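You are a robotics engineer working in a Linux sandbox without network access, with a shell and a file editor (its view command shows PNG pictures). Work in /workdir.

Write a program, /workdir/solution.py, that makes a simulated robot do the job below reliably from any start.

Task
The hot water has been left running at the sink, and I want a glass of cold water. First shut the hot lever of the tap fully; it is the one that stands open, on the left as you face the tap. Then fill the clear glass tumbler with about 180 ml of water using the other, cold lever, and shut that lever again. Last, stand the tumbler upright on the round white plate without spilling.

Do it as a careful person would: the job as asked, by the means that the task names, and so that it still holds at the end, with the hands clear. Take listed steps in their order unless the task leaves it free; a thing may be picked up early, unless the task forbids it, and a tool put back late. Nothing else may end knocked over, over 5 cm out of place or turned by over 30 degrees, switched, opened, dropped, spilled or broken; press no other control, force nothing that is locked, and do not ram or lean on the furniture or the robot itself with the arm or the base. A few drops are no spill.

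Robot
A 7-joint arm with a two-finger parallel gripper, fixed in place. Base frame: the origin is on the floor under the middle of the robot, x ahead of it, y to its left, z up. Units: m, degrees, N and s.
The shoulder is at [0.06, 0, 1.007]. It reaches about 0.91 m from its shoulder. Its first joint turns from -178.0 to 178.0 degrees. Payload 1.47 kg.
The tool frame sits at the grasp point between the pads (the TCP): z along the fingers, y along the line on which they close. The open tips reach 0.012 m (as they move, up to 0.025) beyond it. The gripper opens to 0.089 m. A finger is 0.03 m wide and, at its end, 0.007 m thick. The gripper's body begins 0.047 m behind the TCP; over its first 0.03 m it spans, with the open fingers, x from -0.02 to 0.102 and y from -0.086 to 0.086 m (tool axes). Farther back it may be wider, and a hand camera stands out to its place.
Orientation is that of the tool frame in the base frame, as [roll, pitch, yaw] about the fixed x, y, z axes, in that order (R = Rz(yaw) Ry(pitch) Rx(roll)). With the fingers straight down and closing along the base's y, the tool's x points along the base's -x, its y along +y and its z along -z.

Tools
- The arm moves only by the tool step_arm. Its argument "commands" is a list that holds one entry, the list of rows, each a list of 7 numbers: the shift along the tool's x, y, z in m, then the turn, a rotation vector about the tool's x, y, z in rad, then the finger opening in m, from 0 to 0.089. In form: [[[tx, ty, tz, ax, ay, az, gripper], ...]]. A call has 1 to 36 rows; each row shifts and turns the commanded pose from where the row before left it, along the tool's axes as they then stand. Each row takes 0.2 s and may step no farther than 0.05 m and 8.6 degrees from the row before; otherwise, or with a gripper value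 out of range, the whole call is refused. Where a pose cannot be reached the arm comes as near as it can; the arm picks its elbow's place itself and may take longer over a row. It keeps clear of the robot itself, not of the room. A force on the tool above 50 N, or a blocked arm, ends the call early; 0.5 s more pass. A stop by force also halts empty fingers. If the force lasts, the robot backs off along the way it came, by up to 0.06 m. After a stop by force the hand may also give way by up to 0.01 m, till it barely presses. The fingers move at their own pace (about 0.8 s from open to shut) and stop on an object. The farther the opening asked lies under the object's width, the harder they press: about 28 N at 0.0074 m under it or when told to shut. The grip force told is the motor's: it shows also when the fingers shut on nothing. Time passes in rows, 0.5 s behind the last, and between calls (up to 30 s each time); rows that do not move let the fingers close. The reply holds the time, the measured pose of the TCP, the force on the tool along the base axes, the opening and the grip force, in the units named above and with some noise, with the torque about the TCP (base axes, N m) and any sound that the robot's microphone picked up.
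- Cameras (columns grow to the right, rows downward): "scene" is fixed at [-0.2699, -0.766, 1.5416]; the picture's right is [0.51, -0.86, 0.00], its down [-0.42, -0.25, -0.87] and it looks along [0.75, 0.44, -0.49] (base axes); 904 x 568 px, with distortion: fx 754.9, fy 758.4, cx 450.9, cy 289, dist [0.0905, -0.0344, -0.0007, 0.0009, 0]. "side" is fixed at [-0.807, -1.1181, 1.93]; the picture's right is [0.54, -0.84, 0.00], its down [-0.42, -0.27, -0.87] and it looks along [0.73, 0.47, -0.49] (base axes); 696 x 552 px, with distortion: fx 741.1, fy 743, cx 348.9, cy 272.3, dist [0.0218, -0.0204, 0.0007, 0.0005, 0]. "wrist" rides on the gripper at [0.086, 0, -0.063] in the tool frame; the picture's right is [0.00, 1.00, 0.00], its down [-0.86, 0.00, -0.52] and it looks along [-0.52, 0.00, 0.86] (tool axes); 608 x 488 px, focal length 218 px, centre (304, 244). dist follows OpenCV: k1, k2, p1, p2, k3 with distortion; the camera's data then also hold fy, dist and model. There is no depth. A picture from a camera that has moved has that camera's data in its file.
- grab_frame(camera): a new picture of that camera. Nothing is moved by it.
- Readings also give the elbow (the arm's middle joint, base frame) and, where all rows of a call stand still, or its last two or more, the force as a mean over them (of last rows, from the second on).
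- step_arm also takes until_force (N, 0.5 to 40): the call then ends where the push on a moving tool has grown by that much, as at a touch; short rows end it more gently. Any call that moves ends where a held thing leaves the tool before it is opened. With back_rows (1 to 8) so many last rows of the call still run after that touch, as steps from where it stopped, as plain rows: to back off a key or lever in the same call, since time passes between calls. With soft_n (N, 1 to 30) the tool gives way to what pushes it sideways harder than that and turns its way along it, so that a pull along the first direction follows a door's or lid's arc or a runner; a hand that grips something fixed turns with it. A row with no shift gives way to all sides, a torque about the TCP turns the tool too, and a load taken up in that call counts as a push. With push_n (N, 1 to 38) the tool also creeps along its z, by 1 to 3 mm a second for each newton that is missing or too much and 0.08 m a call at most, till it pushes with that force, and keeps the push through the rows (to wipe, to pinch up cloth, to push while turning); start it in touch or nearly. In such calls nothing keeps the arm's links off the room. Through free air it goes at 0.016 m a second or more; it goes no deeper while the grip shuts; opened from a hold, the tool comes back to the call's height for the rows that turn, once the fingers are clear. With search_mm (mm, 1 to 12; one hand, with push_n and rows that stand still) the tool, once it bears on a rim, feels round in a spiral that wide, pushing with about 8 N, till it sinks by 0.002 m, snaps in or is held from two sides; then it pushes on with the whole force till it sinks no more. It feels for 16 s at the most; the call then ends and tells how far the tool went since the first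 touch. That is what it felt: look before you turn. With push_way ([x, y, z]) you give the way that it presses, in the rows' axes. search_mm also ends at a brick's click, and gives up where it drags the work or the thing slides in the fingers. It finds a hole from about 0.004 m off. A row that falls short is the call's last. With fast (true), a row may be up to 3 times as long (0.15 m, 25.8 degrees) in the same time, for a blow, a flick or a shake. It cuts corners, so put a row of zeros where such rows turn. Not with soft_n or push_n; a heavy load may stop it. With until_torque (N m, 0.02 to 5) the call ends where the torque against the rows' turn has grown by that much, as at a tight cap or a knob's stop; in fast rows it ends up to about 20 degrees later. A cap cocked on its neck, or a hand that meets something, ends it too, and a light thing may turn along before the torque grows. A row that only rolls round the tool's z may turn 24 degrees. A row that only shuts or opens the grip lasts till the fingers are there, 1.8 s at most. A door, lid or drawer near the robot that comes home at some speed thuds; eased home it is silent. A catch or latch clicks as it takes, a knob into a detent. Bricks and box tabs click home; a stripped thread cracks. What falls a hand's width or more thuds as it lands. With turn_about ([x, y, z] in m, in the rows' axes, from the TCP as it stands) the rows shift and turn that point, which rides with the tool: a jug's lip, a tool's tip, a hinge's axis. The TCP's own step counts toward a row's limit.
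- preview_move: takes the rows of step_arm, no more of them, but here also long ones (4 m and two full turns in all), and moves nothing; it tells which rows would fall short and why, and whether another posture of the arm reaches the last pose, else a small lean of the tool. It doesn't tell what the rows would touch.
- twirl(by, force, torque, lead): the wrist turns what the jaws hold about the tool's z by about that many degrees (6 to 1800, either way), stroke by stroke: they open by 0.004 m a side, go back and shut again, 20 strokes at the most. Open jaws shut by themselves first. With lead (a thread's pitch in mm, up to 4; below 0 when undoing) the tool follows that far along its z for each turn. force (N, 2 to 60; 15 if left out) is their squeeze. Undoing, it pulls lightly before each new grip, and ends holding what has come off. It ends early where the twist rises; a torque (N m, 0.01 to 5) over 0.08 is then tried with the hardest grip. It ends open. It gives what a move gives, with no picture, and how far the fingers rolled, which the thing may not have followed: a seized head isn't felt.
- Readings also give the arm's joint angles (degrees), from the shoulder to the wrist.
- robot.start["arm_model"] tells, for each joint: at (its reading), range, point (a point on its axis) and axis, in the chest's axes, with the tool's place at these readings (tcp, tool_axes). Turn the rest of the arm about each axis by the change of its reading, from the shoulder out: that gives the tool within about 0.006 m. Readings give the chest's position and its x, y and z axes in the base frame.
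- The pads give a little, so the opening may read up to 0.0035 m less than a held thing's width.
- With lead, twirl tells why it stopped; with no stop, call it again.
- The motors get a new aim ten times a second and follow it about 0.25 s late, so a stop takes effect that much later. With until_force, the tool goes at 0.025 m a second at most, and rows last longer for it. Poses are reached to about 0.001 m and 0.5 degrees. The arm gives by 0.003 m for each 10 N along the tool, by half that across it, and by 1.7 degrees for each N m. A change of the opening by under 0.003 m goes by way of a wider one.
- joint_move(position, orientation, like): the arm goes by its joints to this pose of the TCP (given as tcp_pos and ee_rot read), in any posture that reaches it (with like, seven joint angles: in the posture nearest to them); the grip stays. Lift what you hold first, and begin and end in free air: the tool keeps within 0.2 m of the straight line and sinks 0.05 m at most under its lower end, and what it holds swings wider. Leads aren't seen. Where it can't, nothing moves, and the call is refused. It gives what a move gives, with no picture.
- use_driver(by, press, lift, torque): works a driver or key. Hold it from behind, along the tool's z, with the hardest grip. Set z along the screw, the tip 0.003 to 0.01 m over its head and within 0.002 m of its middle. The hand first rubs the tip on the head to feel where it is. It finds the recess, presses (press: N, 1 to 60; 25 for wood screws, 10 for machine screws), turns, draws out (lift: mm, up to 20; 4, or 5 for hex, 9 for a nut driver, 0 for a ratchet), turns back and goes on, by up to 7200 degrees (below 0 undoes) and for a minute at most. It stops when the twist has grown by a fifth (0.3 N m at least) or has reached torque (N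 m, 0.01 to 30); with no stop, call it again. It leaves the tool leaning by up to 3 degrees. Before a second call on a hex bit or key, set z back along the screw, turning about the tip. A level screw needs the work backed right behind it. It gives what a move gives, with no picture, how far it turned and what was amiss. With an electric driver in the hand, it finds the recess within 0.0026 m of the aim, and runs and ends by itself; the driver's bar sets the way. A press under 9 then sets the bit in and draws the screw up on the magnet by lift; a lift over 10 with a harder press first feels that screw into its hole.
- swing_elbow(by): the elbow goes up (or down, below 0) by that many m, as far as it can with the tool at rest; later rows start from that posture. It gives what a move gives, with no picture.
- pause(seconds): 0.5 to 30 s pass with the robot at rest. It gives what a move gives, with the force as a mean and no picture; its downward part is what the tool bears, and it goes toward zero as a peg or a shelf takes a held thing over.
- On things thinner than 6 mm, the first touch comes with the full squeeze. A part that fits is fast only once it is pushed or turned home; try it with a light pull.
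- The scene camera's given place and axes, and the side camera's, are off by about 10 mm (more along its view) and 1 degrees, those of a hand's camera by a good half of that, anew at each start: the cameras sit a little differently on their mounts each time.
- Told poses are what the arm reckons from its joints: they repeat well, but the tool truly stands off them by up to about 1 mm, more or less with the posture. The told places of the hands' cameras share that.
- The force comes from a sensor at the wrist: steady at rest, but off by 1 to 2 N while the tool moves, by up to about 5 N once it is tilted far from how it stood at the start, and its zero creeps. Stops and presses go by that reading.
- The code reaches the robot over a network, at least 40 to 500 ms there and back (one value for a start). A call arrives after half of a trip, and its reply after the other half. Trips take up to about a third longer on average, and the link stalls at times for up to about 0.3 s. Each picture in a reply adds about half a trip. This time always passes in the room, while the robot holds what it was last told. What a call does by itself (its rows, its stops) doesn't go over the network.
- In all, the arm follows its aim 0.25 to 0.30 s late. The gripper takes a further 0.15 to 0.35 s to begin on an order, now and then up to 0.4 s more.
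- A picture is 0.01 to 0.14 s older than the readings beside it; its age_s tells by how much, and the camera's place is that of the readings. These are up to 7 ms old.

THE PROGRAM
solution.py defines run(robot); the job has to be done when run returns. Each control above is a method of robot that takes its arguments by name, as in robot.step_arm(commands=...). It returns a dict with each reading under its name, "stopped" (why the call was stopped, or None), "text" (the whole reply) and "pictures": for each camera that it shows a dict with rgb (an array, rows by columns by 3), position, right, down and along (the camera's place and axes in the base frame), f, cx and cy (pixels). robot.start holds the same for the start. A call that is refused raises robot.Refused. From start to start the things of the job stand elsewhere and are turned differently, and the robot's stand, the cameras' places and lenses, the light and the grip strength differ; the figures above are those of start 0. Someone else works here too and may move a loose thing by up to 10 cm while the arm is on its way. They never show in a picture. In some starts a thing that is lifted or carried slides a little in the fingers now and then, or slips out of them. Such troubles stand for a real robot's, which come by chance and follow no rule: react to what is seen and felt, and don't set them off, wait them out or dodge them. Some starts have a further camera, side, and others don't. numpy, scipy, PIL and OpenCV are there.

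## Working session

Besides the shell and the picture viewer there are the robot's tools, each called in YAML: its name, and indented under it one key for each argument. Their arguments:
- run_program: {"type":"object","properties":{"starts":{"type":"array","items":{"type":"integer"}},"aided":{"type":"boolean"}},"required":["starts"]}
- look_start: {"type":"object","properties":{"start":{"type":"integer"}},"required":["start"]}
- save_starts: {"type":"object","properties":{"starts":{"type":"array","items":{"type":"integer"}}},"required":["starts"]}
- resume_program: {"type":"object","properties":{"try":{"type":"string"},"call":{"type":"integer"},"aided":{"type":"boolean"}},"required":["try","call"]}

Start 0 reads:
time_s: 0.0
tcp_pos: [0.2887, -0.2272, 1.2201]
ee_rot: [179.9, 0.0, -179.8]
ft_force: [0.0, 0.0, 0.0]
ft_torque: [0.0, 0.0, 0.0]
gripper_width: 0.0888
grip_force: 0.0
joint angles: [-29.8, -22.5, -10.1, 96.0, -3.9, 106.3, 139.6]
elbow: [-0.0, 0.0239, 1.297]
chest position: [0.0, -0.0, 1.0071]
chest axes: [[1.0, 0.0, 0.0], [0.0, 1.0, 0.0], [0.0, 0.0, 1.0]]
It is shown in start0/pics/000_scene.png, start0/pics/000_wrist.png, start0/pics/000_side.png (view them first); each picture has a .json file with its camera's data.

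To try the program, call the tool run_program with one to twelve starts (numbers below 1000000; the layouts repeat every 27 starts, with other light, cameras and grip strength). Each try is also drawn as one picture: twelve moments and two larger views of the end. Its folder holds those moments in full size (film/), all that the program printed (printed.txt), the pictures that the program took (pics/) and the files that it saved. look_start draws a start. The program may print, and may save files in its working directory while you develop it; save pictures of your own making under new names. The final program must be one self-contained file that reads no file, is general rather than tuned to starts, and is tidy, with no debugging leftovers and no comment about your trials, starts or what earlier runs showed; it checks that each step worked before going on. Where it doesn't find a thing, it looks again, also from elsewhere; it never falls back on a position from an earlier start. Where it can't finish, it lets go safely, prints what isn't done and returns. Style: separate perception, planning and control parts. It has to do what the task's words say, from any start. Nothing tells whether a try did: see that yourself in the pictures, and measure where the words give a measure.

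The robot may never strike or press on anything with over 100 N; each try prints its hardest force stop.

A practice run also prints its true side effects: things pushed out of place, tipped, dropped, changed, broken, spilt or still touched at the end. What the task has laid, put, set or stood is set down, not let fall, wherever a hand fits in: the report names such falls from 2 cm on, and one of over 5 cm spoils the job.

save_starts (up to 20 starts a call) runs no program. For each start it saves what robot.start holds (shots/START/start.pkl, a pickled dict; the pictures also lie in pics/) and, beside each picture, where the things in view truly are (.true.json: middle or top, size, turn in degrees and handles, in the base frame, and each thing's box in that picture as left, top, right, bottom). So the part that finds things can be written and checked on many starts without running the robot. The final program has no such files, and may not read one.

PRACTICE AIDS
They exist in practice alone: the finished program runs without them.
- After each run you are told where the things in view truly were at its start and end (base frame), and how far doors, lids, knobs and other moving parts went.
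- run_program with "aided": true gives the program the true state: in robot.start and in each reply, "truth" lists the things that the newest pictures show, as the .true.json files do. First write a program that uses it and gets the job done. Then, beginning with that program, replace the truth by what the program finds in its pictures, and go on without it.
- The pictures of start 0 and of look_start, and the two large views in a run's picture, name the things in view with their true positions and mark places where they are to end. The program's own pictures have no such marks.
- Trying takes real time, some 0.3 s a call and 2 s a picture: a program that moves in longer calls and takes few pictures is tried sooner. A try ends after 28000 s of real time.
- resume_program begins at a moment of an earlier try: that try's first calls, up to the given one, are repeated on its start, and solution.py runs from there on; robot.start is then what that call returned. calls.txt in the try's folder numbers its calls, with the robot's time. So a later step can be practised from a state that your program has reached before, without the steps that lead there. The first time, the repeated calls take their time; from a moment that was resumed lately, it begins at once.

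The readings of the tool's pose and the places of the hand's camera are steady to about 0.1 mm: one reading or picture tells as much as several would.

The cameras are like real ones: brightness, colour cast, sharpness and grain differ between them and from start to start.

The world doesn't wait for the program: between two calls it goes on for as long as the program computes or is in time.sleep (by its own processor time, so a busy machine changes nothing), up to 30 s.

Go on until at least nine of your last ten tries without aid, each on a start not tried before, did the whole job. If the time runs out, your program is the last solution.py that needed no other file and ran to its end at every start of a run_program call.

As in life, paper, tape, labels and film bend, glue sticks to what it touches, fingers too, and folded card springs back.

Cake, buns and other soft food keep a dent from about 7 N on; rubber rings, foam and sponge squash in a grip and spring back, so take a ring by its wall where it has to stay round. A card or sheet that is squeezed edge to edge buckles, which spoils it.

```bash
cd /workdir; ls -laR . | head -50; cat start0/pics/*.json
```

```text
.:
total 16
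drwxr-xr-x  4 agent agent 4096 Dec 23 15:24 .
drwxr-xr-x 22 root  root  4096 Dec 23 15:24 ..
drwxr-xr-x  2 agent agent 4096 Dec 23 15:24 pics
drwxr-xr-x  3 agent agent 4096 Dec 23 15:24 start0

./pics:
total 8
drwxr-xr-x 2 agent agent 4096 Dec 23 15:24 .
drwxr-xr-x 4 agent agent 4096 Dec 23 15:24 ..

./start0:
total 12
drwxr-xr-x 3 agent agent 4096 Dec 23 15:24 .
drwxr-xr-x 4 agent agent 4096 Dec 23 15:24 ..
drwxr-xr-x 2 agent agent 4096 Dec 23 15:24 pics

./start0/pics:
total 1576
drwxr-xr-x 2 agent agent   4096 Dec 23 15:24 .
drwxr-xr-x 3 agent agent   4096 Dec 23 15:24 ..
-rw-r--r-- 1 agent agent    278 Jan  1  1970 000_scene.json
-rw-r--r-- 1 agent agent 587223 Jan  1  1970 000_scene.png
-rw-r--r-- 1 agent agent    272 Jan  1  1970 000_side.json
-rw-r--r-- 1 agent agent 602854 Jan  1  1970 000_side.png
-rw-r--r-- 1 agent agent    196 Jan  1  1970 000_wrist.json
-rw-r--r-- 1 agent agent 397261 Jan  1  1970 000_wrist.png
{"position": [-0.2699, -0.766, 1.5416], "right": [0.5093, -0.8606, 0.0], "down": [-0.4233, -0.2505, -0.8707], "along": [0.7493, 0.4434, -0.4919], "f": 754.9, "cx": 450.9, "cy": 289.0, "fy": 758.4, "dist": [0.0905, -0.0344, -0.0007, 0.0009, 0], "model": "radial", "age_s": 0.076}{"position": [-0.807, -1.1181, 1.93], "right": [0.5392, -0.8421, 0.0], "down": [-0.4152, -0.2658, -0.87], "along": [0.7327, 0.4692, -0.493], "f": 741.1, "cx": 348.9, "cy": 272.3, "fy": 743.0, "dist": [0.0218, -0.0204, 0.0007, 0.0005, 0], "model": "radial", "age_s": 0.095}{"position": [0.2023, -0.2285, 1.2837], "right": [-0.0043, 1.0, 0.0003], "down": [0.8558, 0.0035, 0.5172], "along": [0.5172, 0.0025, -0.8558], "f": 218.1, "cx": 304.0, "cy": 244.0, "age_s": 0.033}
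```

View /workdir/start0/pics/000_scene.png

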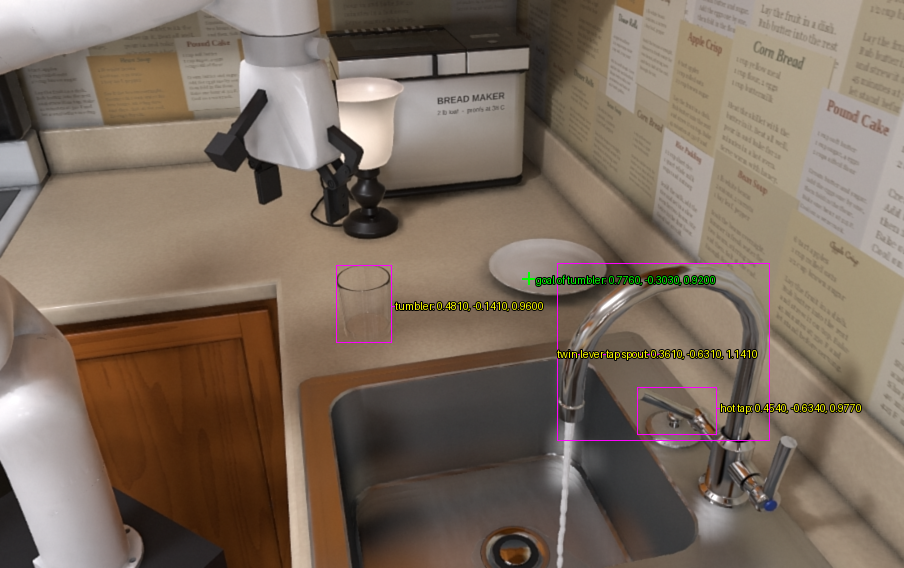

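View /workdir/start0/pics/000_wrist.png

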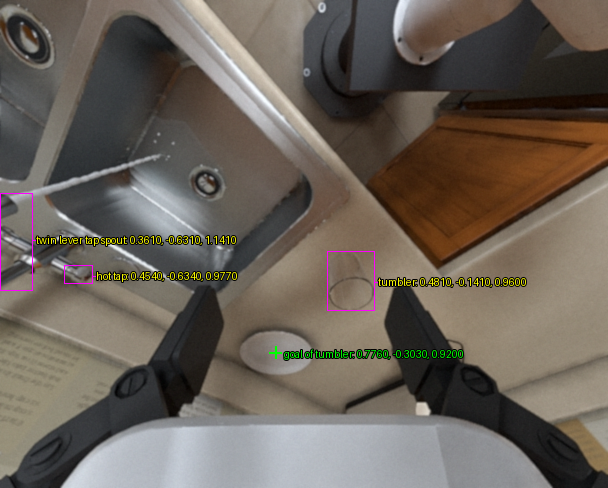

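View /workdir/start0/pics/000_side.png

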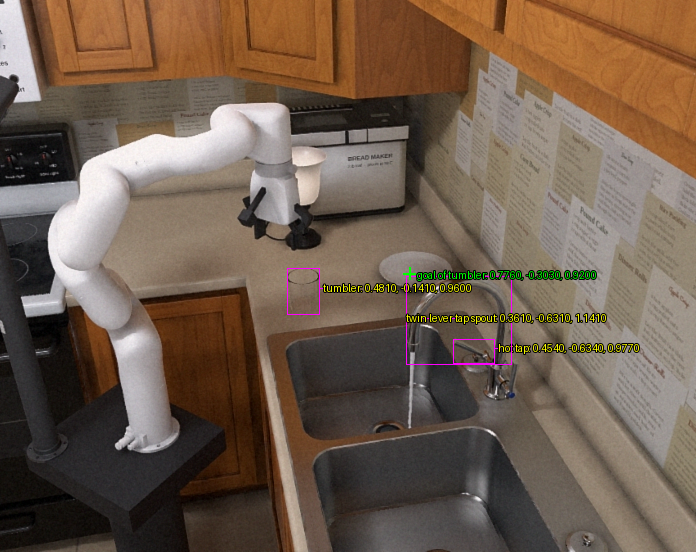

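save_starts:
  starts: [0,1,2,3,4,5,6,7,8,9,10,11,12,13,14,15,16,17,18,19]

```text
shots/0: start.pkl, pics/000_scene.true.json, pics/000_wrist.true.json, pics/000_side.true.json
shots/1: start.pkl, pics/000_scene.true.json, pics/000_wrist.true.json, pics/000_side.true.json
shots/2: start.pkl, pics/000_scene.true.json, pics/000_wrist.true.json, pics/000_side.true.json
shots/3: start.pkl, pics/000_scene.true.json, pics/000_wrist.true.json, pics/000_side.true.json
shots/4: start.pkl, pics/000_scene.true.json, pics/000_wrist.true.json, pics/000_side.true.json
shots/5: start.pkl, pics/000_scene.true.json, pics/000_wrist.true.json, pics/000_side.true.json
shots/6: start.pkl, pics/000_scene.true.json, pics/000_wrist.true.json, pics/000_side.true.json
shots/7: start.pkl, pics/000_scene.true.json, pics/000_wrist.true.json, pics/000_side.true.json
shots/8: start.pkl, pics/000_scene.true.json, pics/000_wrist.true.json, pics/000_side.true.json
shots/9: start.pkl, pics/000_scene.true.json, pics/000_wrist.true.json, pics/000_side.true.json
shots/10: start.pkl, pics/000_scene.true.json, pics/000_wrist.true.json, pics/000_side.true.json
shots/11: start.pkl, pics/000_scene.true.json, pics/000_wrist.true.json, pics/000_side.true.json
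shots/12: start.pkl, pics/000_scene.true.json, pics/000_wrist.true.json, pics/000_side.true.json
shots/13: start.pkl, pics/000_scene.true.json, pics/000_wrist.true.json, pics/000_side.true.json
shots/14: start.pkl, pics/000_scene.true.json, pics/000_wrist.true.json, pics/000_side.true.json
shots/15: start.pkl, pics/000_scene.true.json, pics/000_wrist.true.json, pics/000_side.true.json
shots/16: start.pkl, pics/000_scene.true.json, pics/000_wrist.true.json, pics/000_side.true.json
shots/17: start.pkl, pics/000_scene.true.json, pics/000_wrist.true.json, pics/000_side.true.json
shots/18: start.pkl, pics/000_scene.true.json, pics/000_wrist.true.json, pics/000_side.true.json
shots/19: start.pkl, pics/000_scene.true.json, pics/000_wrist.true.json, pics/000_side.true.json
```

```bash
cd /workdir; ls -R shots | head -40; nproc; free -g; python3 -c "import cv2, scipy, numpy, sys; print(cv2.__version__, scipy.__version__, numpy.__version__, sys.version)"; pip list 2>/dev/null
```

```text
shots:
0
1
10
11
12
13
14
15
16
17
18
19
2
3
4
5
6
7
8
9

shots/0:
pics
start.pkl

shots/0/pics:
000_scene.json
000_scene.png
000_scene.true.json
000_side.json
000_side.png
000_side.true.json
000_wrist.json
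000_wrist.png
000_wrist.true.json

shots/1:
pics
start.pkl
2
               total        used        free      shared  buff/cache   available
Mem:               3           0           3           0           0           3
Swap:              0           0           0
4.12.0 1.16.1 2.3.5 3.13.15 (main, Aug  5 2026, 12:25:43) [GCC 15.3.0]
```

save_starts:
  starts: [20,21,22,23,24,25,26,27,28,29,30,31,32,33,34,35,36,37,38,39]

```text
shots/20: start.pkl, pics/000_scene.true.json, pics/000_wrist.true.json, pics/000_side.true.json
shots/21: start.pkl, pics/000_scene.true.json, pics/000_wrist.true.json, pics/000_side.true.json
shots/22: start.pkl, pics/000_scene.true.json, pics/000_wrist.true.json, pics/000_side.true.json
shots/23: start.pkl, pics/000_scene.true.json, pics/000_wrist.true.json, pics/000_side.true.json
shots/24: start.pkl, pics/000_scene.true.json, pics/000_wrist.true.json, pics/000_side.true.json
shots/25: start.pkl, pics/000_scene.true.json, pics/000_wrist.true.json, pics/000_side.true.json
shots/26: start.pkl, pics/000_scene.true.json, pics/000_wrist.true.json, pics/000_side.true.json
shots/27: start.pkl, pics/000_scene.true.json, pics/000_wrist.true.json, pics/000_side.true.json
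shots/28: start.pkl, pics/000_scene.true.json, pics/000_wrist.true.json, pics/000_side.true.json
shots/29: start.pkl, pics/000_scene.true.json, pics/000_wrist.true.json, pics/000_side.true.json
shots/30: start.pkl, pics/000_scene.true.json, pics/000_wrist.true.json, pics/000_side.true.json
shots/31: start.pkl, pics/000_scene.true.json, pics/000_wrist.true.json, pics/000_side.true.json
shots/32: start.pkl, pics/000_scene.true.json, pics/000_wrist.true.json, pics/000_side.true.json
shots/33: start.pkl, pics/000_scene.true.json, pics/000_wrist.true.json, pics/000_side.true.json
shots/34: start.pkl, pics/000_scene.true.json, pics/000_wrist.true.json, pics/000_side.true.json
shots/35: start.pkl, pics/000_scene.true.json, pics/000_wrist.true.json, pics/000_side.true.json
shots/36: start.pkl, pics/000_scene.true.json, pics/000_wrist.true.json, pics/000_side.true.json
shots/37: start.pkl, pics/000_scene.true.json, pics/000_wrist.true.json, pics/000_side.true.json
shots/38: start.pkl, pics/000_scene.true.json, pics/000_wrist.true.json, pics/000_side.true.json
shots/39: start.pkl, pics/000_scene.true.json, pics/000_wrist.true.json, pics/000_side.true.json
```

```bash
cd /workdir; cat shots/0/pics/000_scene.true.json; echo; python3 -c "
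import pickle
s=pickle.load(open('shots/0/start.pkl','rb'))
for k,v in s.items():
    if k=='pictures':
        for c,p in v.items(): print(c,{a:(b if a!='rgb' else b.shape) for a,b in p.items()})
    else: print(k,v)
"
```

```text
{"time_s": 0.0, "things": [{"name": "hot tap", "centre": [0.454, -0.634, 0.977], "handles": [[0.433, -0.601, 0.999]], "moves": "turns", "axis": [-0.71, -0.71, 0.0], "pivot": [0.45, -0.663, 0.966], "now": 60.0, "shut_open": [0.0, 85.0], "box": [637, 387, 716, 434]}, {"name": "tumbler", "centre": [0.481, -0.141, 0.96], "size": [0.08, 0.078, 0.092], "yaw": -45.0, "tilt": 0, "foot_top_z": [0.914, 1.006], "box": [336, 265, 391, 342]}, {"name": "plate", "top": [0.776, -0.303, 0.92], "size": [0.117, 0.117], "yaw": 91.0}, {"name": "twin lever tap spout", "centre": [0.361, -0.631, 1.141], "handles": [[0.287, -0.557, 1.09]], "moves": "turns", "axis": [0.0, 0.0, 1.0], "pivot": [0.421, -0.692, 1.006], "now": 0.0, "shut_open": [0.0, 60.0], "box": [557, 263, 769, 440]}]}
stopped None
text time_s: 0.0
tcp_pos: [0.2887, -0.2272, 1.2201]
ee_rot: [179.9, 0.0, -179.8]
ft_force: [0.0, 0.0, 0.0]
ft_torque: [0.0, 0.0, 0.0]
gripper_width: 0.0888
grip_force: 0.0
joint angles: [-29.8, -22.5, -10.1, 96.0, -3.9, 106.3, 139.6]
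elbow: [-0.0, 0.0239, 1.297]
chest position: [0.0, -0.0, 1.0071]
chest axes: [[1.0, 0.0, 0.0], [0.0, 1.0, 0.0], [0.0, 0.0, 1.0]]
time_s 0.0
tcp_pos [0.2887, -0.2272, 1.2201]
ee_rot [179.9, 0.0, -179.8]
ft_force [0.0, 0.0, 0.0]
ft_torque [0.0, 0.0, 0.0]
gripper_width 0.0888
grip_force 0.0
joint angles [-29.8, -22.5, -10.1, 96.0, -3.9, 106.3, 139.6]
elbow [-0.0, 0.0239, 1.297]
chest position [0.0, -0.0, 1.0071]
chest axes [[1.0, 0.0, 0.0], [0.0, 1.0, 0.0], [0.0, 0.0, 1.0]]
scene {'position': array([-0.2699, -0.766 ,  1.5416]), 'right': array([ 0.5093, -0.8606,  0.    ]), 'down': array([-0.4233, -0.2505, -0.8707]), 'along': array([ 0.7493,  0.4434, -0.4919]), 'f': 754.9, 'cx': 450.9, 'cy': 289.0, 'fy': 758.4, 'dist': array([ 0.0905, -0.0344, -0.0007,  0.0009,  0.    ]), 'model': 'radial', 'age_s': 0.076, 'rgb': (568, 904, 3)}
wrist {'position': array([ 0.2023, -0.2285,  1.2837]), 'right': array([-4.3e-03,  1.0e+00,  3.0e-04]), 'down': array([0.8558, 0.0035, 0.5172]), 'along': array([ 0.5172,  0.0025, -0.8558]), 'f': 218.1, 'cx': 304.0, 'cy': 244.0, 'age_s': 0.033, 'rgb': (488, 608, 3)}
side {'position': array([-0.807 , -1.1181,  1.93  ]), 'right': array([ 0.5392, -0.8421,  0.    ]), 'down': array([-0.4152, -0.2658, -0.87  ]), 'along': array([ 0.7327,  0.4692, -0.493 ]), 'f': 741.1, 'cx': 348.9, 'cy': 272.3, 'fy': 743.0, 'dist': array([ 0.0218, -0.0204,  0.0007,  0.0005,  0.    ]), 'model': 'radial', 'age_s': 0.095, 'rgb': (552, 696, 3)}
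arm_model {'at': [-29.81, -22.49, -10.05, 95.98, -3.91, 106.26, 139.58], 'range': [[-175.0, 175.0], [-116.0, 118.0], [-175.0, 175.0], [-3.0, 181.0], [-175.0, 175.0], [-95.0, 178.0], [-175.0, 175.0]], 'point': [[0.06, 0.0, 0.0], [0.06, 0.0, 0.0], [-0.0373, 0.0557, 0.2707], [-0.0004, 0.024, 0.2905], [0.2309, -0.1786, 0.4601], [0.2309, -0.1786, 0.4601], [0.2889, -0.2275, 0.363]], 'axis': [[0.0, 0.0, 1.0], [0.4971, 0.8677, 0.0], [-0.332, 0.1902, 0.9239], [0.6294, 0.7742, 0.0668], [0.7334, -0.6202, 0.2784], [0.6454, 0.7638, 0.0013], [-0.0003, 0.002, -1.0]], 'slides': [False, False, False, False, False, False, False], 'tcp': [0.2888, -0.2272, 0.2132], 'tool_axes': [[-1.0, -0.0038, 0.0003], [-0.0038, 1.0, 0.002], [-0.0003, 0.002, -1.0]]}
```

```bash
cd /workdir; cat > /tmp/sum.py <<'E'
import pickle,json,glob
import numpy as np
for i in range(40):
    s=pickle.load(open(f'shots/{i}/start.pkl','rb'))
    T={}
    for f in glob.glob(f'shots/{i}/pics/*.true.json'):
        for t in json.load(open(f))['things']: T[t['name']]=t
    print(i, [k for k in s if k in('scene','side','wrist')], s['tcp_pos'], s['ee_rot'], s['chest position'], s['scene']['position'],s['scene']['rgb'].shape, s['scene']['f'], s['wrist']['rgb'].shape,s['wrist']['f'])
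    for n,t in T.items():
        print('    ',{k:v for k,v in t.items() if k not in('box','moves')})
E
python3 /tmp/sum.py | head -120
```

```text
Traceback (most recent call last):
  File "/tmp/sum.py", line 8, in <module>
    print(i, [k for k in s if k in('scene','side','wrist')], s['tcp_pos'], s['ee_rot'], s['chest position'], s['scene']['position'],s['scene']['rgb'].shape, s['scene']['f'], s['wrist']['rgb'].shape,s['wrist']['f'])
                                                                                                             ~^^^^^^^^^
KeyError: 'scene'
```

```bash
cd /workdir; mkdir -p v; cat > /tmp/mont.py <<'E'
import pickle,cv2,numpy as np,sys
def mont(ims,cols,w,h):
    ims=[cv2.resize(i,(w,h),interpolation=cv2.INTER_AREA) for i in ims]
    while len(ims)%cols: ims.append(np.zeros_like(ims[0]))
    return np.vstack([np.hstack(ims[i:i+cols]) for i in range(0,len(ims),cols)])
for cam in ['scene','wrist']:
  for k,rng in enumerate([range(0,12),range(12,27)]):
    ims=[]
    for i in rng:
        s=pickle.load(open(f'shots/{i}/start.pkl','rb'))
        im=s[cam]['rgb'][:,:,::-1].copy()
        cv2.putText(im,str(i),(10,50),0,1.5,(0,255,0),3)
        ims.append(im)
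    cv2.imwrite(f'v/m_{cam}{k}.png',mont(ims,3,600,380 if cam=='scene' else 440))
E
python3 /tmp/mont.py
```

```text
Traceback (most recent call last):
  File "/tmp/mont.py", line 11, in <module>
    im=s[cam]['rgb'][:,:,::-1].copy()
       ~^^^^^
KeyError: 'scene'
```

```bash
cd /workdir; sed -i "s/s\['scene'\]/s['pictures']['scene']/g; s/s\['wrist'\]/s['pictures']['wrist']/g; s/for k in s if/for k in s['pictures'] if/" /tmp/sum.py; sed -i "s/s\[cam\]/s['pictures'][cam]/" /tmp/mont.py; python3 /tmp/mont.py;  python3 /tmp/sum.py | head -140
```

```text
0 ['scene', 'wrist', 'side'] [0.2887, -0.2272, 1.2201] [179.9, 0.0, -179.8] [0.0, -0.0, 1.0071] [-0.2699 -0.766   1.5416] (568, 904, 3) 754.9 (488, 608, 3) 218.1
     {'name': 'hot tap', 'centre': [0.454, -0.634, 0.977], 'handles': [[0.433, -0.601, 0.999]], 'axis': [-0.71, -0.71, 0.0], 'pivot': [0.45, -0.663, 0.966], 'now': 60.0, 'shut_open': [0.0, 85.0]}
     {'name': 'tumbler', 'centre': [0.481, -0.141, 0.96], 'size': [0.08, 0.078, 0.092], 'yaw': -45.0, 'tilt': 0, 'foot_top_z': [0.914, 1.006]}
     {'name': 'plate', 'top': [0.776, -0.303, 0.92], 'size': [0.117, 0.117], 'yaw': 91.0}
     {'name': 'twin lever tap spout', 'centre': [0.361, -0.631, 1.141], 'handles': [[0.287, -0.557, 1.09]], 'axis': [0.0, 0.0, 1.0], 'pivot': [0.421, -0.692, 1.006], 'now': 0.0, 'shut_open': [0.0, 60.0]}
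1 ['scene', 'wrist', 'side'] [0.206, 0.2937, 1.2498] [-180.0, 0.0, -179.9] [0.0001, -0.0002, 1.007] [ 0.3998 -0.5492  1.5518] (568, 904, 3) 754.9 (488, 608, 3) 218.1
     {'name': 'hot tap', 'centre': [0.819, 0.023, 0.977], 'handles': [[0.781, 0.031, 0.999]], 'axis': [0.0, -1.0, 0.0], 'pivot': [0.837, 0.0, 0.966], 'now': 60.0, 'shut_open': [0.0, 85.0]}
     {'name': 'tumbler', 'centre': [0.49, 0.39, 0.96], 'size': [0.08, 0.078, 0.092], 'yaw': 0.0, 'tilt': 0, 'foot_top_z': [0.914, 1.006]}
     {'name': 'plate', 'top': [0.698, 0.399, 0.92], 'size': [0.117, 0.117], 'yaw': -140.0}
2 ['scene', 'wrist', 'side'] [0.3071, 0.2344, 1.2514] [-180.0, 0.0, 180.0] [-0.0001, 0.0, 1.0068] [ 0.5198 -0.9723  1.6814] (568, 904, 3) 754.9 (488, 608, 3) 218.1
     {'name': 'hot tap', 'centre': [0.819, -0.077, 0.977], 'handles': [[0.781, -0.069, 0.999]], 'axis': [0.0, -1.0, 0.0], 'pivot': [0.837, -0.1, 0.966], 'now': 60.0, 'shut_open': [0.0, 85.0]}
     {'name': 'tumbler', 'centre': [0.49, 0.29, 0.96], 'size': [0.08, 0.078, 0.092], 'yaw': 0.0, 'tilt': 0, 'foot_top_z': [0.914, 1.006]}
     {'name': 'plate', 'top': [0.731, 0.367, 0.92], 'size': [0.117, 0.117], 'yaw': 90.0}
3 ['scene', 'wrist', 'side'] [0.0185, 0.3722, 1.2533] [-180.0, 0.0, -180.0] [0.0, -0.0, 1.0069] [ 0.7472 -0.0571  1.7019] (568, 904, 3) 754.9 (488, 608, 3) 218.1
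     {'name': 'hot tap', 'centre': [0.634, 0.525, 0.977], 'handles': [[0.601, 0.503, 0.999]], 'axis': [0.71, -0.71, 0.0], 'pivot': [0.663, 0.521, 0.966], 'now': 60.0, 'shut_open': [0.0, 85.0]}
     {'name': 'tumbler', 'centre': [0.142, 0.552, 0.96], 'size': [0.08, 0.078, 0.092], 'yaw': 45.0, 'tilt': 0, 'foot_top_z': [0.914, 1.006]}
     {'name': 'plate', 'top': [0.304, 0.777, 0.92], 'size': [0.117, 0.117], 'yaw': 166.0}
4 ['scene', 'wrist', 'side'] [0.2858, 0.1447, 1.2861] [-180.0, 0.0, 180.0] [-0.0001, 0.0001, 1.007] [0.158  0.6575 1.746 ] (568, 904, 3) 675.7 (488, 608, 3) 218.1
     {'name': 'hot tap', 'centre': [0.769, 0.023, 0.977], 'handles': [[0.731, 0.031, 0.999]], 'axis': [0.0, -1.0, 0.0], 'pivot': [0.787, 0.0, 0.966], 'now': 60.0, 'shut_open': [0.0, 85.0]}
     {'name': 'tumbler', 'centre': [0.44, 0.39, 0.96], 'size': [0.08, 0.078, 0.092], 'yaw': 0.0, 'tilt': 0, 'foot_top_z': [0.914, 1.006]}
     {'name': 'plate', 'top': [0.689, 0.401, 0.92], 'size': [0.117, 0.117], 'yaw': -79.0}
5 ['scene', 'wrist', 'side'] [0.0716, 0.3122, 1.2759] [179.9, 0.0, 180.0] [0.0001, 0.0, 1.0071] [-0.352   0.4589  1.8355] (568, 904, 3) 722.2 (488, 608, 3) 218.1
     {'name': 'hot tap', 'centre': [0.563, 0.525, 0.977], 'handles': [[0.53, 0.503, 0.999]], 'axis': [0.71, -0.71, 0.0], 'pivot': [0.592, 0.521, 0.966], 'now': 60.0, 'shut_open': [0.0, 85.0]}
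     {'name': 'tumbler', 'centre': [0.071, 0.552, 0.96], 'size': [0.08, 0.078, 0.092], 'yaw': 45.0, 'tilt': 0, 'foot_top_z': [0.914, 1.006]}
     {'name': 'plate', 'top': [0.149, 0.844, 0.92], 'size': [0.117, 0.117], 'yaw': 122.0}
6 ['scene', 'wrist', 'side'] [0.3659, -0.1389, 1.2382] [-180.0, 0.0, -179.9] [0.0, -0.0001, 1.0072] [-0.4704 -0.5955  1.9187] (568, 904, 3) 754.9 (488, 608, 3) 218.1
     {'name': 'hot tap', 'centre': [0.454, -0.563, 0.977], 'handles': [[0.433, -0.53, 0.999]], 'axis': [-0.71, -0.71, 0.0], 'pivot': [0.451, -0.592, 0.966], 'now': 60.0, 'shut_open': [0.0, 85.0]}
     {'name': 'tumbler', 'centre': [0.481, -0.071, 0.96], 'size': [0.08, 0.078, 0.092], 'yaw': -45.0, 'tilt': 0, 'foot_top_z': [0.914, 1.006]}
     {'name': 'plate', 'top': [0.829, -0.092, 0.92], 'size': [0.117, 0.117], 'yaw': -134.0}
     {'name': 'twin lever tap spout', 'centre': [0.362, -0.561, 1.141], 'handles': [[0.287, -0.486, 1.09]], 'axis': [0.0, 0.0, 1.0], 'pivot': [0.422, -0.621, 1.006], 'now': 0.0, 'shut_open': [0.0, 60.0]}
7 ['scene', 'wrist', 'side'] [0.1002, -0.4102, 1.2028] [179.9, 0.0, -179.9] [-0.0001, -0.0001, 1.007] [0.6167 0.273  1.8266] (568, 904, 3) 724.9 (488, 608, 3) 218.1
     {'name': 'hot tap', 'centre': [0.454, -0.563, 0.977], 'handles': [[0.433, -0.53, 0.999]], 'axis': [-0.71, -0.71, 0.0], 'pivot': [0.451, -0.592, 0.966], 'now': 60.0, 'shut_open': [0.0, 85.0]}
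     {'name': 'tumbler', 'centre': [0.481, -0.071, 0.96], 'size': [0.08, 0.078, 0.092], 'yaw': -45.0, 'tilt': 0, 'foot_top_z': [0.914, 1.006]}
     {'name': 'plate', 'top': [0.781, -0.274, 0.92], 'size': [0.117, 0.117], 'yaw': 39.0}
     {'name': 'twin lever tap spout', 'centre': [0.362, -0.561, 1.141], 'handles': [[0.287, -0.486, 1.09]], 'axis': [0.0, 0.0, 1.0], 'pivot': [0.422, -0.621, 1.006], 'now': 0.0, 'shut_open': [0.0, 60.0]}
     {'name': 'cold tap', 'centre': [0.377, -0.666, 0.987], 'handles': [[0.371, -0.672, 1.032]], 'axis': [-0.71, -0.71, 0.0], 'pivot': [0.393, -0.65, 0.966], 'now': 0.0, 'shut_open': [0.0, 85.0]}
8 ['scene', 'wrist', 'side'] [0.1238, -0.3356, 1.209] [-180.0, 0.0, -180.0] [0.0, 0.0, 1.0071] [0.3797 0.4586 1.6873] (568, 904, 3) 754.9 (488, 608, 3) 218.1
     {'name': 'hot tap', 'centre': [0.454, -0.634, 0.977], 'handles': [[0.433, -0.601, 0.999]], 'axis': [-0.71, -0.71, 0.0], 'pivot': [0.451, -0.662, 0.966], 'now': 60.0, 'shut_open': [0.0, 85.0]}
     {'name': 'tumbler', 'centre': [0.481, -0.141, 0.96], 'size': [0.08, 0.078, 0.092], 'yaw': -45.0, 'tilt': 0, 'foot_top_z': [0.914, 1.006]}
     {'name': 'plate', 'top': [0.79, -0.237, 0.92], 'size': [0.117, 0.117], 'yaw': 80.0}
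     {'name': 'twin lever tap spout', 'centre': [0.362, -0.631, 1.141], 'handles': [[0.287, -0.557, 1.09]], 'axis': [0.0, 0.0, 1.0], 'pivot': [0.422, -0.691, 1.006], 'now': 0.0, 'shut_open': [0.0, 60.0]}
9 ['scene', 'wrist', 'side'] [0.0794, -0.3103, 1.2803] [179.9, 0.0, 180.0] [-0.0001, -0.0, 1.007] [0.4895 0.3072 1.8352] (568, 904, 3) 728.9 (488, 608, 3) 218.1
     {'name': 'hot tap', 'centre': [0.454, -0.634, 0.977], 'handles': [[0.433, -0.601, 0.999]], 'axis': [-0.71, -0.71, 0.0], 'pivot': [0.451, -0.662, 0.966], 'now': 60.0, 'shut_open': [0.0, 85.0]}
     {'name': 'tumbler', 'centre': [0.481, -0.141, 0.96], 'size': [0.08, 0.078, 0.092], 'yaw': -45.0, 'tilt': 0, 'foot_top_z': [0.914, 1.006]}
     {'name': 'plate', 'top': [0.794, -0.258, 0.92], 'size': [0.117, 0.117], 'yaw': 100.0}
     {'name': 'twin lever tap spout', 'centre': [0.362, -0.631, 1.141], 'handles': [[0.287, -0.557, 1.09]], 'axis': [0.0, 0.0, 1.0], 'pivot': [0.422, -0.691, 1.006], 'now': 0.0, 'shut_open': [0.0, 60.0]}
10 ['scene', 'wrist', 'side'] [0.3191, -0.0274, 1.2912] [-180.0, 0.1, 179.9] [-0.0001, 0.0001, 1.007] [-0.0419  0.6137  1.6687] (568, 904, 3) 754.9 (488, 608, 3) 218.1
     {'name': 'hot tap', 'centre': [0.819, 0.023, 0.977], 'handles': [[0.781, 0.031, 0.999]], 'axis': [0.0, -1.0, 0.0], 'pivot': [0.837, 0.0, 0.966], 'now': 60.0, 'shut_open': [0.0, 85.0]}
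     {'name': 'tumbler', 'centre': [0.49, 0.39, 0.96], 'size': [0.08, 0.078, 0.092], 'yaw': 0.0, 'tilt': 0, 'foot_top_z': [0.914, 1.006]}
     {'name': 'plate', 'top': [0.726, 0.51, 0.92], 'size': [0.117, 0.117], 'yaw': -173.0}
11 ['scene', 'wrist', 'side'] [0.283, 0.1508, 1.2098] [-180.0, 0.1, -179.9] [-0.0001, -0.0001, 1.0072] [ 0.7287 -0.1378  1.635 ] (568, 904, 3) 754.9 (488, 608, 3) 218.1
     {'name': 'hot tap', 'centre': [0.634, 0.525, 0.977], 'handles': [[0.601, 0.503, 0.999]], 'axis': [0.71, -0.71, 0.0], 'pivot': [0.663, 0.521, 0.966], 'now': 60.0, 'shut_open': [0.0, 85.0]}
     {'name': 'tumbler', 'centre': [0.142, 0.552, 0.96], 'size': [0.08, 0.078, 0.092], 'yaw': 45.0, 'tilt': 0, 'foot_top_z': [0.914, 1.006]}
     {'name': 'plate', 'top': [0.292, 0.781, 0.92], 'size': [0.117, 0.117], 'yaw': 9.0}
12 ['scene', 'wrist', 'side'] [0.3158, -0.0538, 1.276] [180.0, 0.0, 180.0] [-0.0, -0.0001, 1.0071] [ 0.5164 -0.5061  1.6047] (568, 904, 3) 754.9 (488, 608, 3) 218.1
     {'name': 'hot tap', 'centre': [0.819, 0.023, 0.977], 'handles': [[0.781, 0.031, 0.999]], 'axis': [0.0, -1.0, 0.0], 'pivot': [0.837, 0.0, 0.966], 'now': 60.0, 'shut_open': [0.0, 85.0]}
     {'name': 'tumbler', 'centre': [0.49, 0.39, 0.96], 'size': [0.08, 0.078, 0.092], 'yaw': 0.0, 'tilt': 0, 'foot_top_z': [0.914, 1.006]}
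     {'name': 'plate', 'top': [0.712, 0.427, 0.92], 'size': [0.117, 0.117], 'yaw': 93.0}
13 ['scene', 'wrist', 'side'] [0.2533, 0.3869, 1.2174] [180.0, -0.1, 180.0] [-0.0001, -0.0001, 1.0069] [0.2868 0.7791 1.72  ] (568, 904, 3) 723.8 (488, 608, 3) 218.1
     {'name': 'hot tap', 'centre': [0.819, 0.023, 0.977], 'handles': [[0.781, 0.031, 0.999]], 'axis': [0.0, -1.0, 0.0], 'pivot': [0.837, 0.0, 0.966], 'now': 60.0, 'shut_open': [0.0, 85.0]}
     {'name': 'tumbler', 'centre': [0.49, 0.39, 0.96], 'size': [0.08, 0.078, 0.092], 'yaw': 0.0, 'tilt': 0, 'foot_top_z': [0.914, 1.006]}
     {'name': 'plate', 'top': [0.781, 0.413, 0.92], 'size': [0.117, 0.117], 'yaw': -25.0}
14 ['scene', 'wrist', 'side'] [0.3616, -0.15, 1.2286] [-180.0, 0.0, -180.0] [0.0001, 0.0001, 1.007] [-0.1383 -0.5029  1.6544] (568, 904, 3) 754.9 (488, 608, 3) 218.1
     {'name': 'hot tap', 'centre': [0.56, -0.598, 0.977], 'handles': [[0.539, -0.565, 0.999]], 'axis': [-0.71, -0.71, 0.0], 'pivot': [0.557, -0.627, 0.966], 'now': 60.0, 'shut_open': [0.0, 85.0]}
     {'name': 'tumbler', 'centre': [0.587, -0.106, 0.96], 'size': [0.08, 0.078, 0.092], 'yaw': -45.0, 'tilt': 0, 'foot_top_z': [0.914, 1.006]}
     {'name': 'plate', 'top': [0.738, -0.23, 0.92], 'size': [0.117, 0.117], 'yaw': 69.0}
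15 ['scene', 'wrist', 'side'] [0.3183, -0.0347, 1.2662] [180.0, -0.2, -179.9] [0.0001, -0.0002, 1.007] [0.0876 0.5464 1.7292] (568, 904, 3) 653.6 (488, 608, 3) 218.1
     {'name': 'hot tap', 'centre': [0.819, 0.073, 0.977], 'handles': [[0.781, 0.081, 0.999]], 'axis': [0.0, -1.0, 0.0], 'pivot': [0.837, 0.05, 0.966], 'now': 60.0, 'shut_open': [0.0, 85.0]}
     {'name': 'tumbler', 'centre': [0.49, 0.44, 0.96], 'size': [0.08, 0.078, 0.092], 'yaw': 0.0, 'tilt': 0, 'foot_top_z': [0.914, 1.006]}
     {'name': 'plate', 'top': [0.667, 0.443, 0.92], 'size': [0.117, 0.117], 'yaw': 11.0}
16 ['scene', 'wrist', 'side'] [0.3151, -0.286, 1.1849] [180.0, 0.0, 179.9] [0.0001, 0.0, 1.0069] [-0.5061 -0.7069  1.945 ] (568, 904, 3) 754.9 (488, 608, 3) 218.1
     {'name': 'hot tap', 'centre': [0.383, -0.634, 0.977], 'handles': [[0.362, -0.601, 0.999]], 'axis': [-0.71, -0.71, 0.0], 'pivot': [0.38, -0.662, 0.966], 'now': 60.0, 'shut_open': [0.0, 85.0]}
     {'name': 'tumbler', 'centre': [0.41, -0.141, 0.96], 'size': [0.08, 0.078, 0.092], 'yaw': -45.0, 'tilt': 0, 'foot_top_z': [0.914, 1.006]}
     {'name': 'plate', 'top': [0.723, -0.203, 0.92], 'size': [0.117, 0.117], 'yaw': -127.0}
     {'name': 'twin lever tap spout', 'centre': [0.291, -0.631, 1.141], 'handles': [[0.217, -0.557, 1.09]], 'axis': [0.0, 0.0, 1.0], 'pivot': [0.351, -0.691, 1.006], 'now': 0.0, 'shut_open': [0.0, 60.0]}
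     {'name': 'left sink stopper', 'centre': [0.552, -0.482, 0.93], 'size': [0.068, 0.068, 0.027], 'yaw': -135.0, 'tilt': 1, 'foot_top_z': [0.916, 0.944], 'handles': [[0.552, -0.482, 0.939]]}
17 ['scene', 'wrist', 'side'] [0.2388, 0.3102, 1.2604] [-179.9, 0.0, 180.0] [0.0001, -0.0001, 1.0068] [ 0.592  -0.5494  1.794 ] (568, 904, 3) 754.9 (488, 608, 3) 218.1
     {'name': 'hot tap', 'centre': [0.634, 0.525, 0.977], 'handles': [[0.601, 0.503, 0.999]], 'axis': [0.71, -0.71, 0.0], 'pivot': [0.663, 0.521, 0.966], 'now': 60.0, 'shut_open': [0.0, 85.0]}
     {'name': 'tumbler', 'centre': [0.142, 0.552, 0.96], 'size': [0.08, 0.078, 0.092], 'yaw': 45.0, 'tilt': 0, 'foot_top_z': [0.914, 1.006]}
     {'name': 'plate', 'top': [0.318, 0.752, 0.92], 'size': [0.117, 0.117], 'yaw': -1.0}
     {'name': 'twin lever tap spout', 'centre': [0.632, 0.432, 1.141], 'handles': [[0.557, 0.358, 1.09]], 'axis': [0.0, 0.0, 1.0], 'pivot': [0.692, 0.492, 1.006], 'now': 0.0, 'shut_open': [0.0, 60.0]}
18 ['scene', 'wrist', 'side'] [0.1296, -0.2928, 1.2728] [180.0, 0.1, 179.9] [0.0002, 0.0, 1.007] [0.4251 0.4902 1.7159] (568, 904, 3) 754.9 (488, 608, 3) 218.1
     {'name': 'hot tap', 'centre': [0.525, -0.563, 0.977], 'handles': [[0.503, -0.53, 0.999]], 'axis': [-0.71, -0.71, 0.0], 'pivot': [0.521, -0.592, 0.966], 'now': 60.0, 'shut_open': [0.0, 85.0]}
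     {'name': 'tumbler', 'centre': [0.552, -0.07, 0.96], 'size': [0.08, 0.078, 0.092], 'yaw': -45.0, 'tilt': 0, 'foot_top_z': [0.914, 1.006]}
     {'name': 'plate', 'top': [0.916, -0.216, 0.92], 'size': [0.117, 0.117], 'yaw': -38.0}
     {'name': 'twin lever tap spout', 'centre': [0.432, -0.561, 1.141], 'handles': [[0.358, -0.486, 1.09]], 'axis': [0.0, 0.0, 1.0], 'pivot': [0.492, -0.621, 1.006], 'now': 0.0, 'shut_open': [0.0, 60.0]}
19 ['scene', 'wrist', 'side'] [0.3082, -0.2411, 1.2371] [-180.0, 0.0, -179.9] [0.0001, 0.0001, 1.007] [-0.1203 -0.857   1.5852] (568, 904, 3) 720.4 (488, 608, 3) 218.1
     {'name': 'hot tap', 'centre': [0.454, -0.634, 0.977], 'handles': [[0.433, -0.601, 0.999]], 'axis': [-0.71, -0.71, 0.0], 'pivot': [0.451, -0.662, 0.966], 'now': 60.0, 'shut_open': [0.0, 85.0]}
     {'name': 'tumbler', 'centre': [0.481, -0.141, 0.96], 'size': [0.08, 0.078, 0.092], 'yaw': -45.0, 'tilt': 0, 'foot_top_z': [0.914, 1.006]}
     {'name': 'plate', 'top': [0.796, -0.213, 0.92], 'size': [0.117, 0.117], 'yaw': 51.0}
     {'name': 'twin lever tap spout', 'centre': [0.362, -0.631, 1.141], 'handles': [[0.287, -0.557, 1.09]], 'axis': [0.0, 0.0, 1.0], 'pivot': [0.422, -0.691, 1.006], 'now': 0.0, 'shut_open': [0.0, 60.0]}
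20 ['scene', 'wrist', 'side'] [0.3776, 0.105, 1.1977] [-179.9, 0.0, 179.9] [-0.0001, -0.0, 1.007] [ 0.2955 -0.4636  1.7635] (568, 904, 3) 677.8 (488, 608, 3) 218.1
     {'name': 'hot tap', 'centre': [0.819, -0.077, 0.977], 'handles': [[0.781, -0.069, 0.999]], 'axis': [0.0, -1.0, 0.0], 'pivot': [0.837, -0.1, 0.966], 'now': 60.0, 'shut_open': [0.0, 85.0]}
     {'name': 'tumbler', 'centre': [0.49, 0.29, 0.96], 'size': [0.08, 0.078, 0.092], 'yaw': 0.0, 'tilt': 0, 'foot_top_z': [0.914, 1.006]}
     {'name': 'plate', 'top': [0.832, 0.263, 0.92], 'size': [0.117, 0.117], 'yaw': 0.0}
21 ['scene', 'wrist', 'side'] [0.059, 0.3143, 1.2518] [-179.9, -0.1, 180.0] [-0.0, 0.0002, 1.007] [-0.3599  0.5541  1.7201] (568, 904, 3) 664.6 (488, 608, 3) 218.1
     {'name': 'hot tap', 'centre': [0.528, 0.631, 0.977], 'handles': [[0.495, 0.609, 0.999]], 'axis': [0.71, -0.71, 0.0], 'pivot': [0.557, 0.627, 0.966], 'now': 60.0, 'shut_open': [0.0, 85.0]}
     {'name': 'tumbler', 'centre': [0.035, 0.658, 0.96], 'size': [0.08, 0.078, 0.092], 'yaw': 45.0, 'tilt': 0, 'foot_top_z': [0.914, 1.006]}
     {'name': 'plate', 'top': [0.209, 0.82, 0.92], 'size': [0.117, 0.117], 'yaw': -116.0}
22 ['scene', 'wrist', 'side'] [0.3175, -0.0424, 1.2845] [179.9, 0.0, 179.7] [0.0002, -0.0001, 1.007] [-0.2856 -0.6335  1.6096] (568, 904, 3) 754.9 (488, 608, 3) 218.1
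     {'name': 'hot tap', 'centre': [0.454, -0.634, 0.977], 'handles': [[0.433, -0.601, 0.999]], 'axis': [-0.71, -0.71, 0.0], 'pivot': [0.451, -0.662, 0.966], 'now': 60.0, 'shut_open': [0.0, 85.0]}
     {'name': 'tumbler', 'centre': [0.481, -0.141, 0.96], 'size': [0.08, 0.078, 0.092], 'yaw': -45.0, 'tilt': 0, 'foot_top_z': [0.914, 1.006]}
     {'name': 'plate', 'top': [0.798, -0.227, 0.92], 'size': [0.117, 0.117], 'yaw': 134.0}
23 ['scene', 'wrist', 'side'] [0.32, -0.0201, 1.2378] [-180.0, 0.1, -179.9] [-0.0001, 0.0, 1.007] [ 0.6892 -0.5865  1.5272] (568, 904, 3) 682.2 (488, 608, 3) 218.1
     {'name': 'hot tap', 'centre': [0.819, -0.027, 0.977], 'handles': [[0.781, -0.019, 0.999]], 'axis': [0.0, -1.0, 0.0], 'pivot': [0.837, -0.05, 0.966], 'now': 60.0, 'shut_open': [0.0, 85.0]}
     {'name': 'tumbler', 'centre': [0.49, 0.34, 0.96], 'size': [0.08, 0.078, 0.092], 'yaw': 0.0, 'tilt': 0, 'foot_top_z': [0.914, 1.006]}
     {'name': 'plate', 'top': [0.711, 0.448, 0.92], 'size': [0.117, 0.117], 'yaw': -171.0}
     {'name': 'twin lever tap spout', 'centre': [0.752, -0.091, 1.141], 'handles': [[0.647, -0.091, 1.09]], 'axis': [0.0, 0.0, 1.0], 'pivot': [0.837, -0.091, 1.006], 'now': 0.0, 'shut_open': [0.0, 60.0]}
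24 ['scene', 'wrist', 'side'] [0.3808, 0.0909, 1.2086] [-179.9, 0.1, 179.9] [0.0001, -0.0001, 1.0069] [0.5249 0.5567 2.0967] (568, 904, 3) 754.9 (488, 608, 3) 218.1
     {'name': 'hot tap', 'centre': [0.595, -0.493, 0.977], 'handles': [[0.574, -0.459, 0.999]], 'axis': [-0.71, -0.71, 0.0], 'pivot': [0.592, -0.521, 0.966], 'now': 60.0, 'shut_open': [0.0, 85.0]}
     {'name': 'tumbler', 'centre': [0.622, 0.0, 0.96], 'size': [0.08, 0.078, 0.092], 'yaw': -45.0, 'tilt': 0, 'foot_top_z': [0.914, 1.006]}
     {'name': 'plate', 'top': [0.851, -0.117, 0.92], 'size': [0.117, 0.117], 'yaw': 128.0}
25 ['scene', 'wrist', 'side'] [0.298, 0.117, 1.1845] [-180.0, -0.1, 179.8] [-0.0001, 0.0002, 1.0071] [-0.0206  0.5241  1.638 ] (568, 904, 3) 711.4 (488, 608, 3) 218.1
     {'name': 'hot tap', 'centre': [0.819, 0.023, 0.977], 'handles': [[0.781, 0.031, 0.999]], 'axis': [0.0, -1.0, 0.0], 'pivot': [0.837, 0.0, 0.966], 'now': 60.0, 'shut_open': [0.0, 85.0]}
     {'name': 'tumbler', 'centre': [0.49, 0.39, 0.96], 'size': [0.08, 0.078, 0.092], 'yaw': 0.0, 'tilt': 0, 'foot_top_z': [0.914, 1.006]}
     {'name': 'plate', 'top': [0.702, 0.395, 0.92], 'size': [0.117, 0.117], 'yaw': -119.0}
26 ['scene', 'wrist', 'side'] [0.2208, -0.2317, 1.2817] [179.9, -0.1, -180.0] [-0.0001, -0.0001, 1.0073] [0.5446 0.3069 1.7736] (568, 904, 3) 701.8 (488, 608, 3) 218.1
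     {'name': 'hot tap', 'centre': [0.56, -0.598, 0.977], 'handles': [[0.539, -0.565, 0.999]], 'axis': [-0.71, -0.71, 0.0], 'pivot': [0.557, -0.627, 0.966], 'now': 60.0, 'shut_open': [0.0, 85.0]}
     {'name': 'tumbler', 'centre': [0.587, -0.106, 0.96], 'size': [0.08, 0.078, 0.092], 'yaw': -45.0, 'tilt': 0, 'foot_top_z': [0.914, 1.006]}
     {'name': 'plate', 'top': [0.791, -0.204, 0.92], 'size': [0.117, 0.117], 'yaw': 9.0}
27 ['scene', 'wrist', 'side'] [0.3893, -0.2771, 1.2062] [-180.0, 0.0, 180.0] [0.0001, 0.0001, 1.007] [0.5773 0.2436 1.8378] (568, 904, 3) 693.1 (488, 608, 3) 218.1
     {'name': 'hot tap', 'centre': [0.454, -0.634, 0.977], 'handles': [[0.433, -0.601, 0.999]], 'axis': [-0.71, -0.71, 0.0], 'pivot': [0.451, -0.662, 0.966], 'now': 60.0, 'shut_open': [0.0, 85.0]}
     {'name': 'tumbler', 'centre': [0.481, -0.141, 0.96], 'size': [0.08, 0.078, 0.092], 'yaw': -45.0, 'tilt': 0, 'foot_top_z': [0.914, 1.006]}
     {'name': 'plate', 'top': [0.777, -0.302, 0.92], 'size': [0.117, 0.117], 'yaw': 91.0}
     {'name': 'twin lever tap spout', 'centre': [0.362, -0.631, 1.141], 'handles': [[0.287, -0.557, 1.09]], 'axis': [0.0, 0.0, 1.0], 'pivot': [0.422, -0.691, 1.006], 'now': 0.0, 'shut_open': [0.0, 60.0]}
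28 ['scene', 'wrist', 'side'] [0.291, 0.3602, 1.2221] [179.8, 0.2, 179.9] [-0.0001, 0.0001, 1.007] [ 0.4708 -0.5289  1.5663] (568, 904, 3) 754.9 (488, 608, 3) 218.1
     {'name': 'hot tap', 'centre': [0.819, 0.023, 0.977], 'handles': [[0.781, 0.031, 0.999]], 'axis': [0.0, -1.0, 0.0], 'pivot': [0.837, 0.0, 0.966], 'now': 60.0, 'shut_open': [0.0, 85.0]}
     {'name': 'tumbler', 'centre': [0.49, 0.39, 0.96], 'size': [0.08, 0.078, 0.092], 'yaw': 0.0, 'tilt': 0, 'foot_top_z': [0.914, 1.006]}
     {'name': 'plate', 'top': [0.698, 0.399, 0.92], 'size': [0.117, 0.117], 'yaw': -140.0}
29 ['scene', 'wrist', 'side'] [0.3315, 0.2523, 1.2282] [-180.0, 0.0, -179.9] [-0.0001, 0.0, 1.0069] [0.2829 0.5613 1.8012] (568, 904, 3) 649.7 (488, 608, 3) 218.1
     {'name': 'hot tap', 'centre': [0.819, -0.077, 0.977], 'handles': [[0.781, -0.069, 0.999]], 'axis': [0.0, -1.0, 0.0], 'pivot': [0.837, -0.1, 0.966], 'now': 60.0, 'shut_open': [0.0, 85.0]}
     {'name': 'tumbler', 'centre': [0.49, 0.29, 0.96], 'size': [0.08, 0.078, 0.092], 'yaw': 0.0, 'tilt': 0, 'foot_top_z': [0.914, 1.006]}
     {'name': 'plate', 'top': [0.731, 0.367, 0.92], 'size': [0.117, 0.117], 'yaw': 90.0}
30 ['scene', 'wrist', 'side'] [0.2872, 0.1417, 1.1932] [-179.9, 0.0, 179.9] [0.0002, -0.0, 1.007] [ 0.7765 -0.1942  1.5219] (568, 904, 3) 754.9 (488, 608, 3) 218.1
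     {'name': 'hot tap', 'centre': [0.634, 0.525, 0.977], 'handles': [[0.601, 0.503, 0.999]], 'axis': [0.71, -0.71, 0.0], 'pivot': [0.663, 0.521, 0.966], 'now': 60.0, 'shut_open': [0.0, 85.0]}
     {'name': 'tumbler', 'centre': [0.142, 0.552, 0.96], 'size': [0.08, 0.078, 0.092], 'yaw': 45.0, 'tilt': 0, 'foot_top_z': [0.914, 1.006]}
     {'name': 'plate', 'top': [0.304, 0.777, 0.92], 'size': [0.117, 0.117], 'yaw': 166.0}
31 ['scene', 'wrist', 'side'] [0.3203, 0.0226, 1.2293] [-179.7, -0.2, 179.8] [0.0001, 0.0002, 1.0069] [-0.108   0.7136  2.0084] (568, 904, 3) 754.9 (488, 608, 3) 218.1
     {'name': 'hot tap', 'centre': [0.769, 0.023, 0.977], 'handles': [[0.731, 0.031, 0.999]], 'axis': [0.0, -1.0, 0.0], 'pivot': [0.787, 0.0, 0.966], 'now': 60.0, 'shut_open': [0.0, 85.0]}
     {'name': 'tumbler', 'centre': [0.44, 0.39, 0.96], 'size': [0.08, 0.078, 0.092], 'yaw': 0.0, 'tilt': 0, 'foot_top_z': [0.914, 1.006]}Exception ignored on flushing sys.stdout:
BrokenPipeError: [Errno 32] Broken pipe
```

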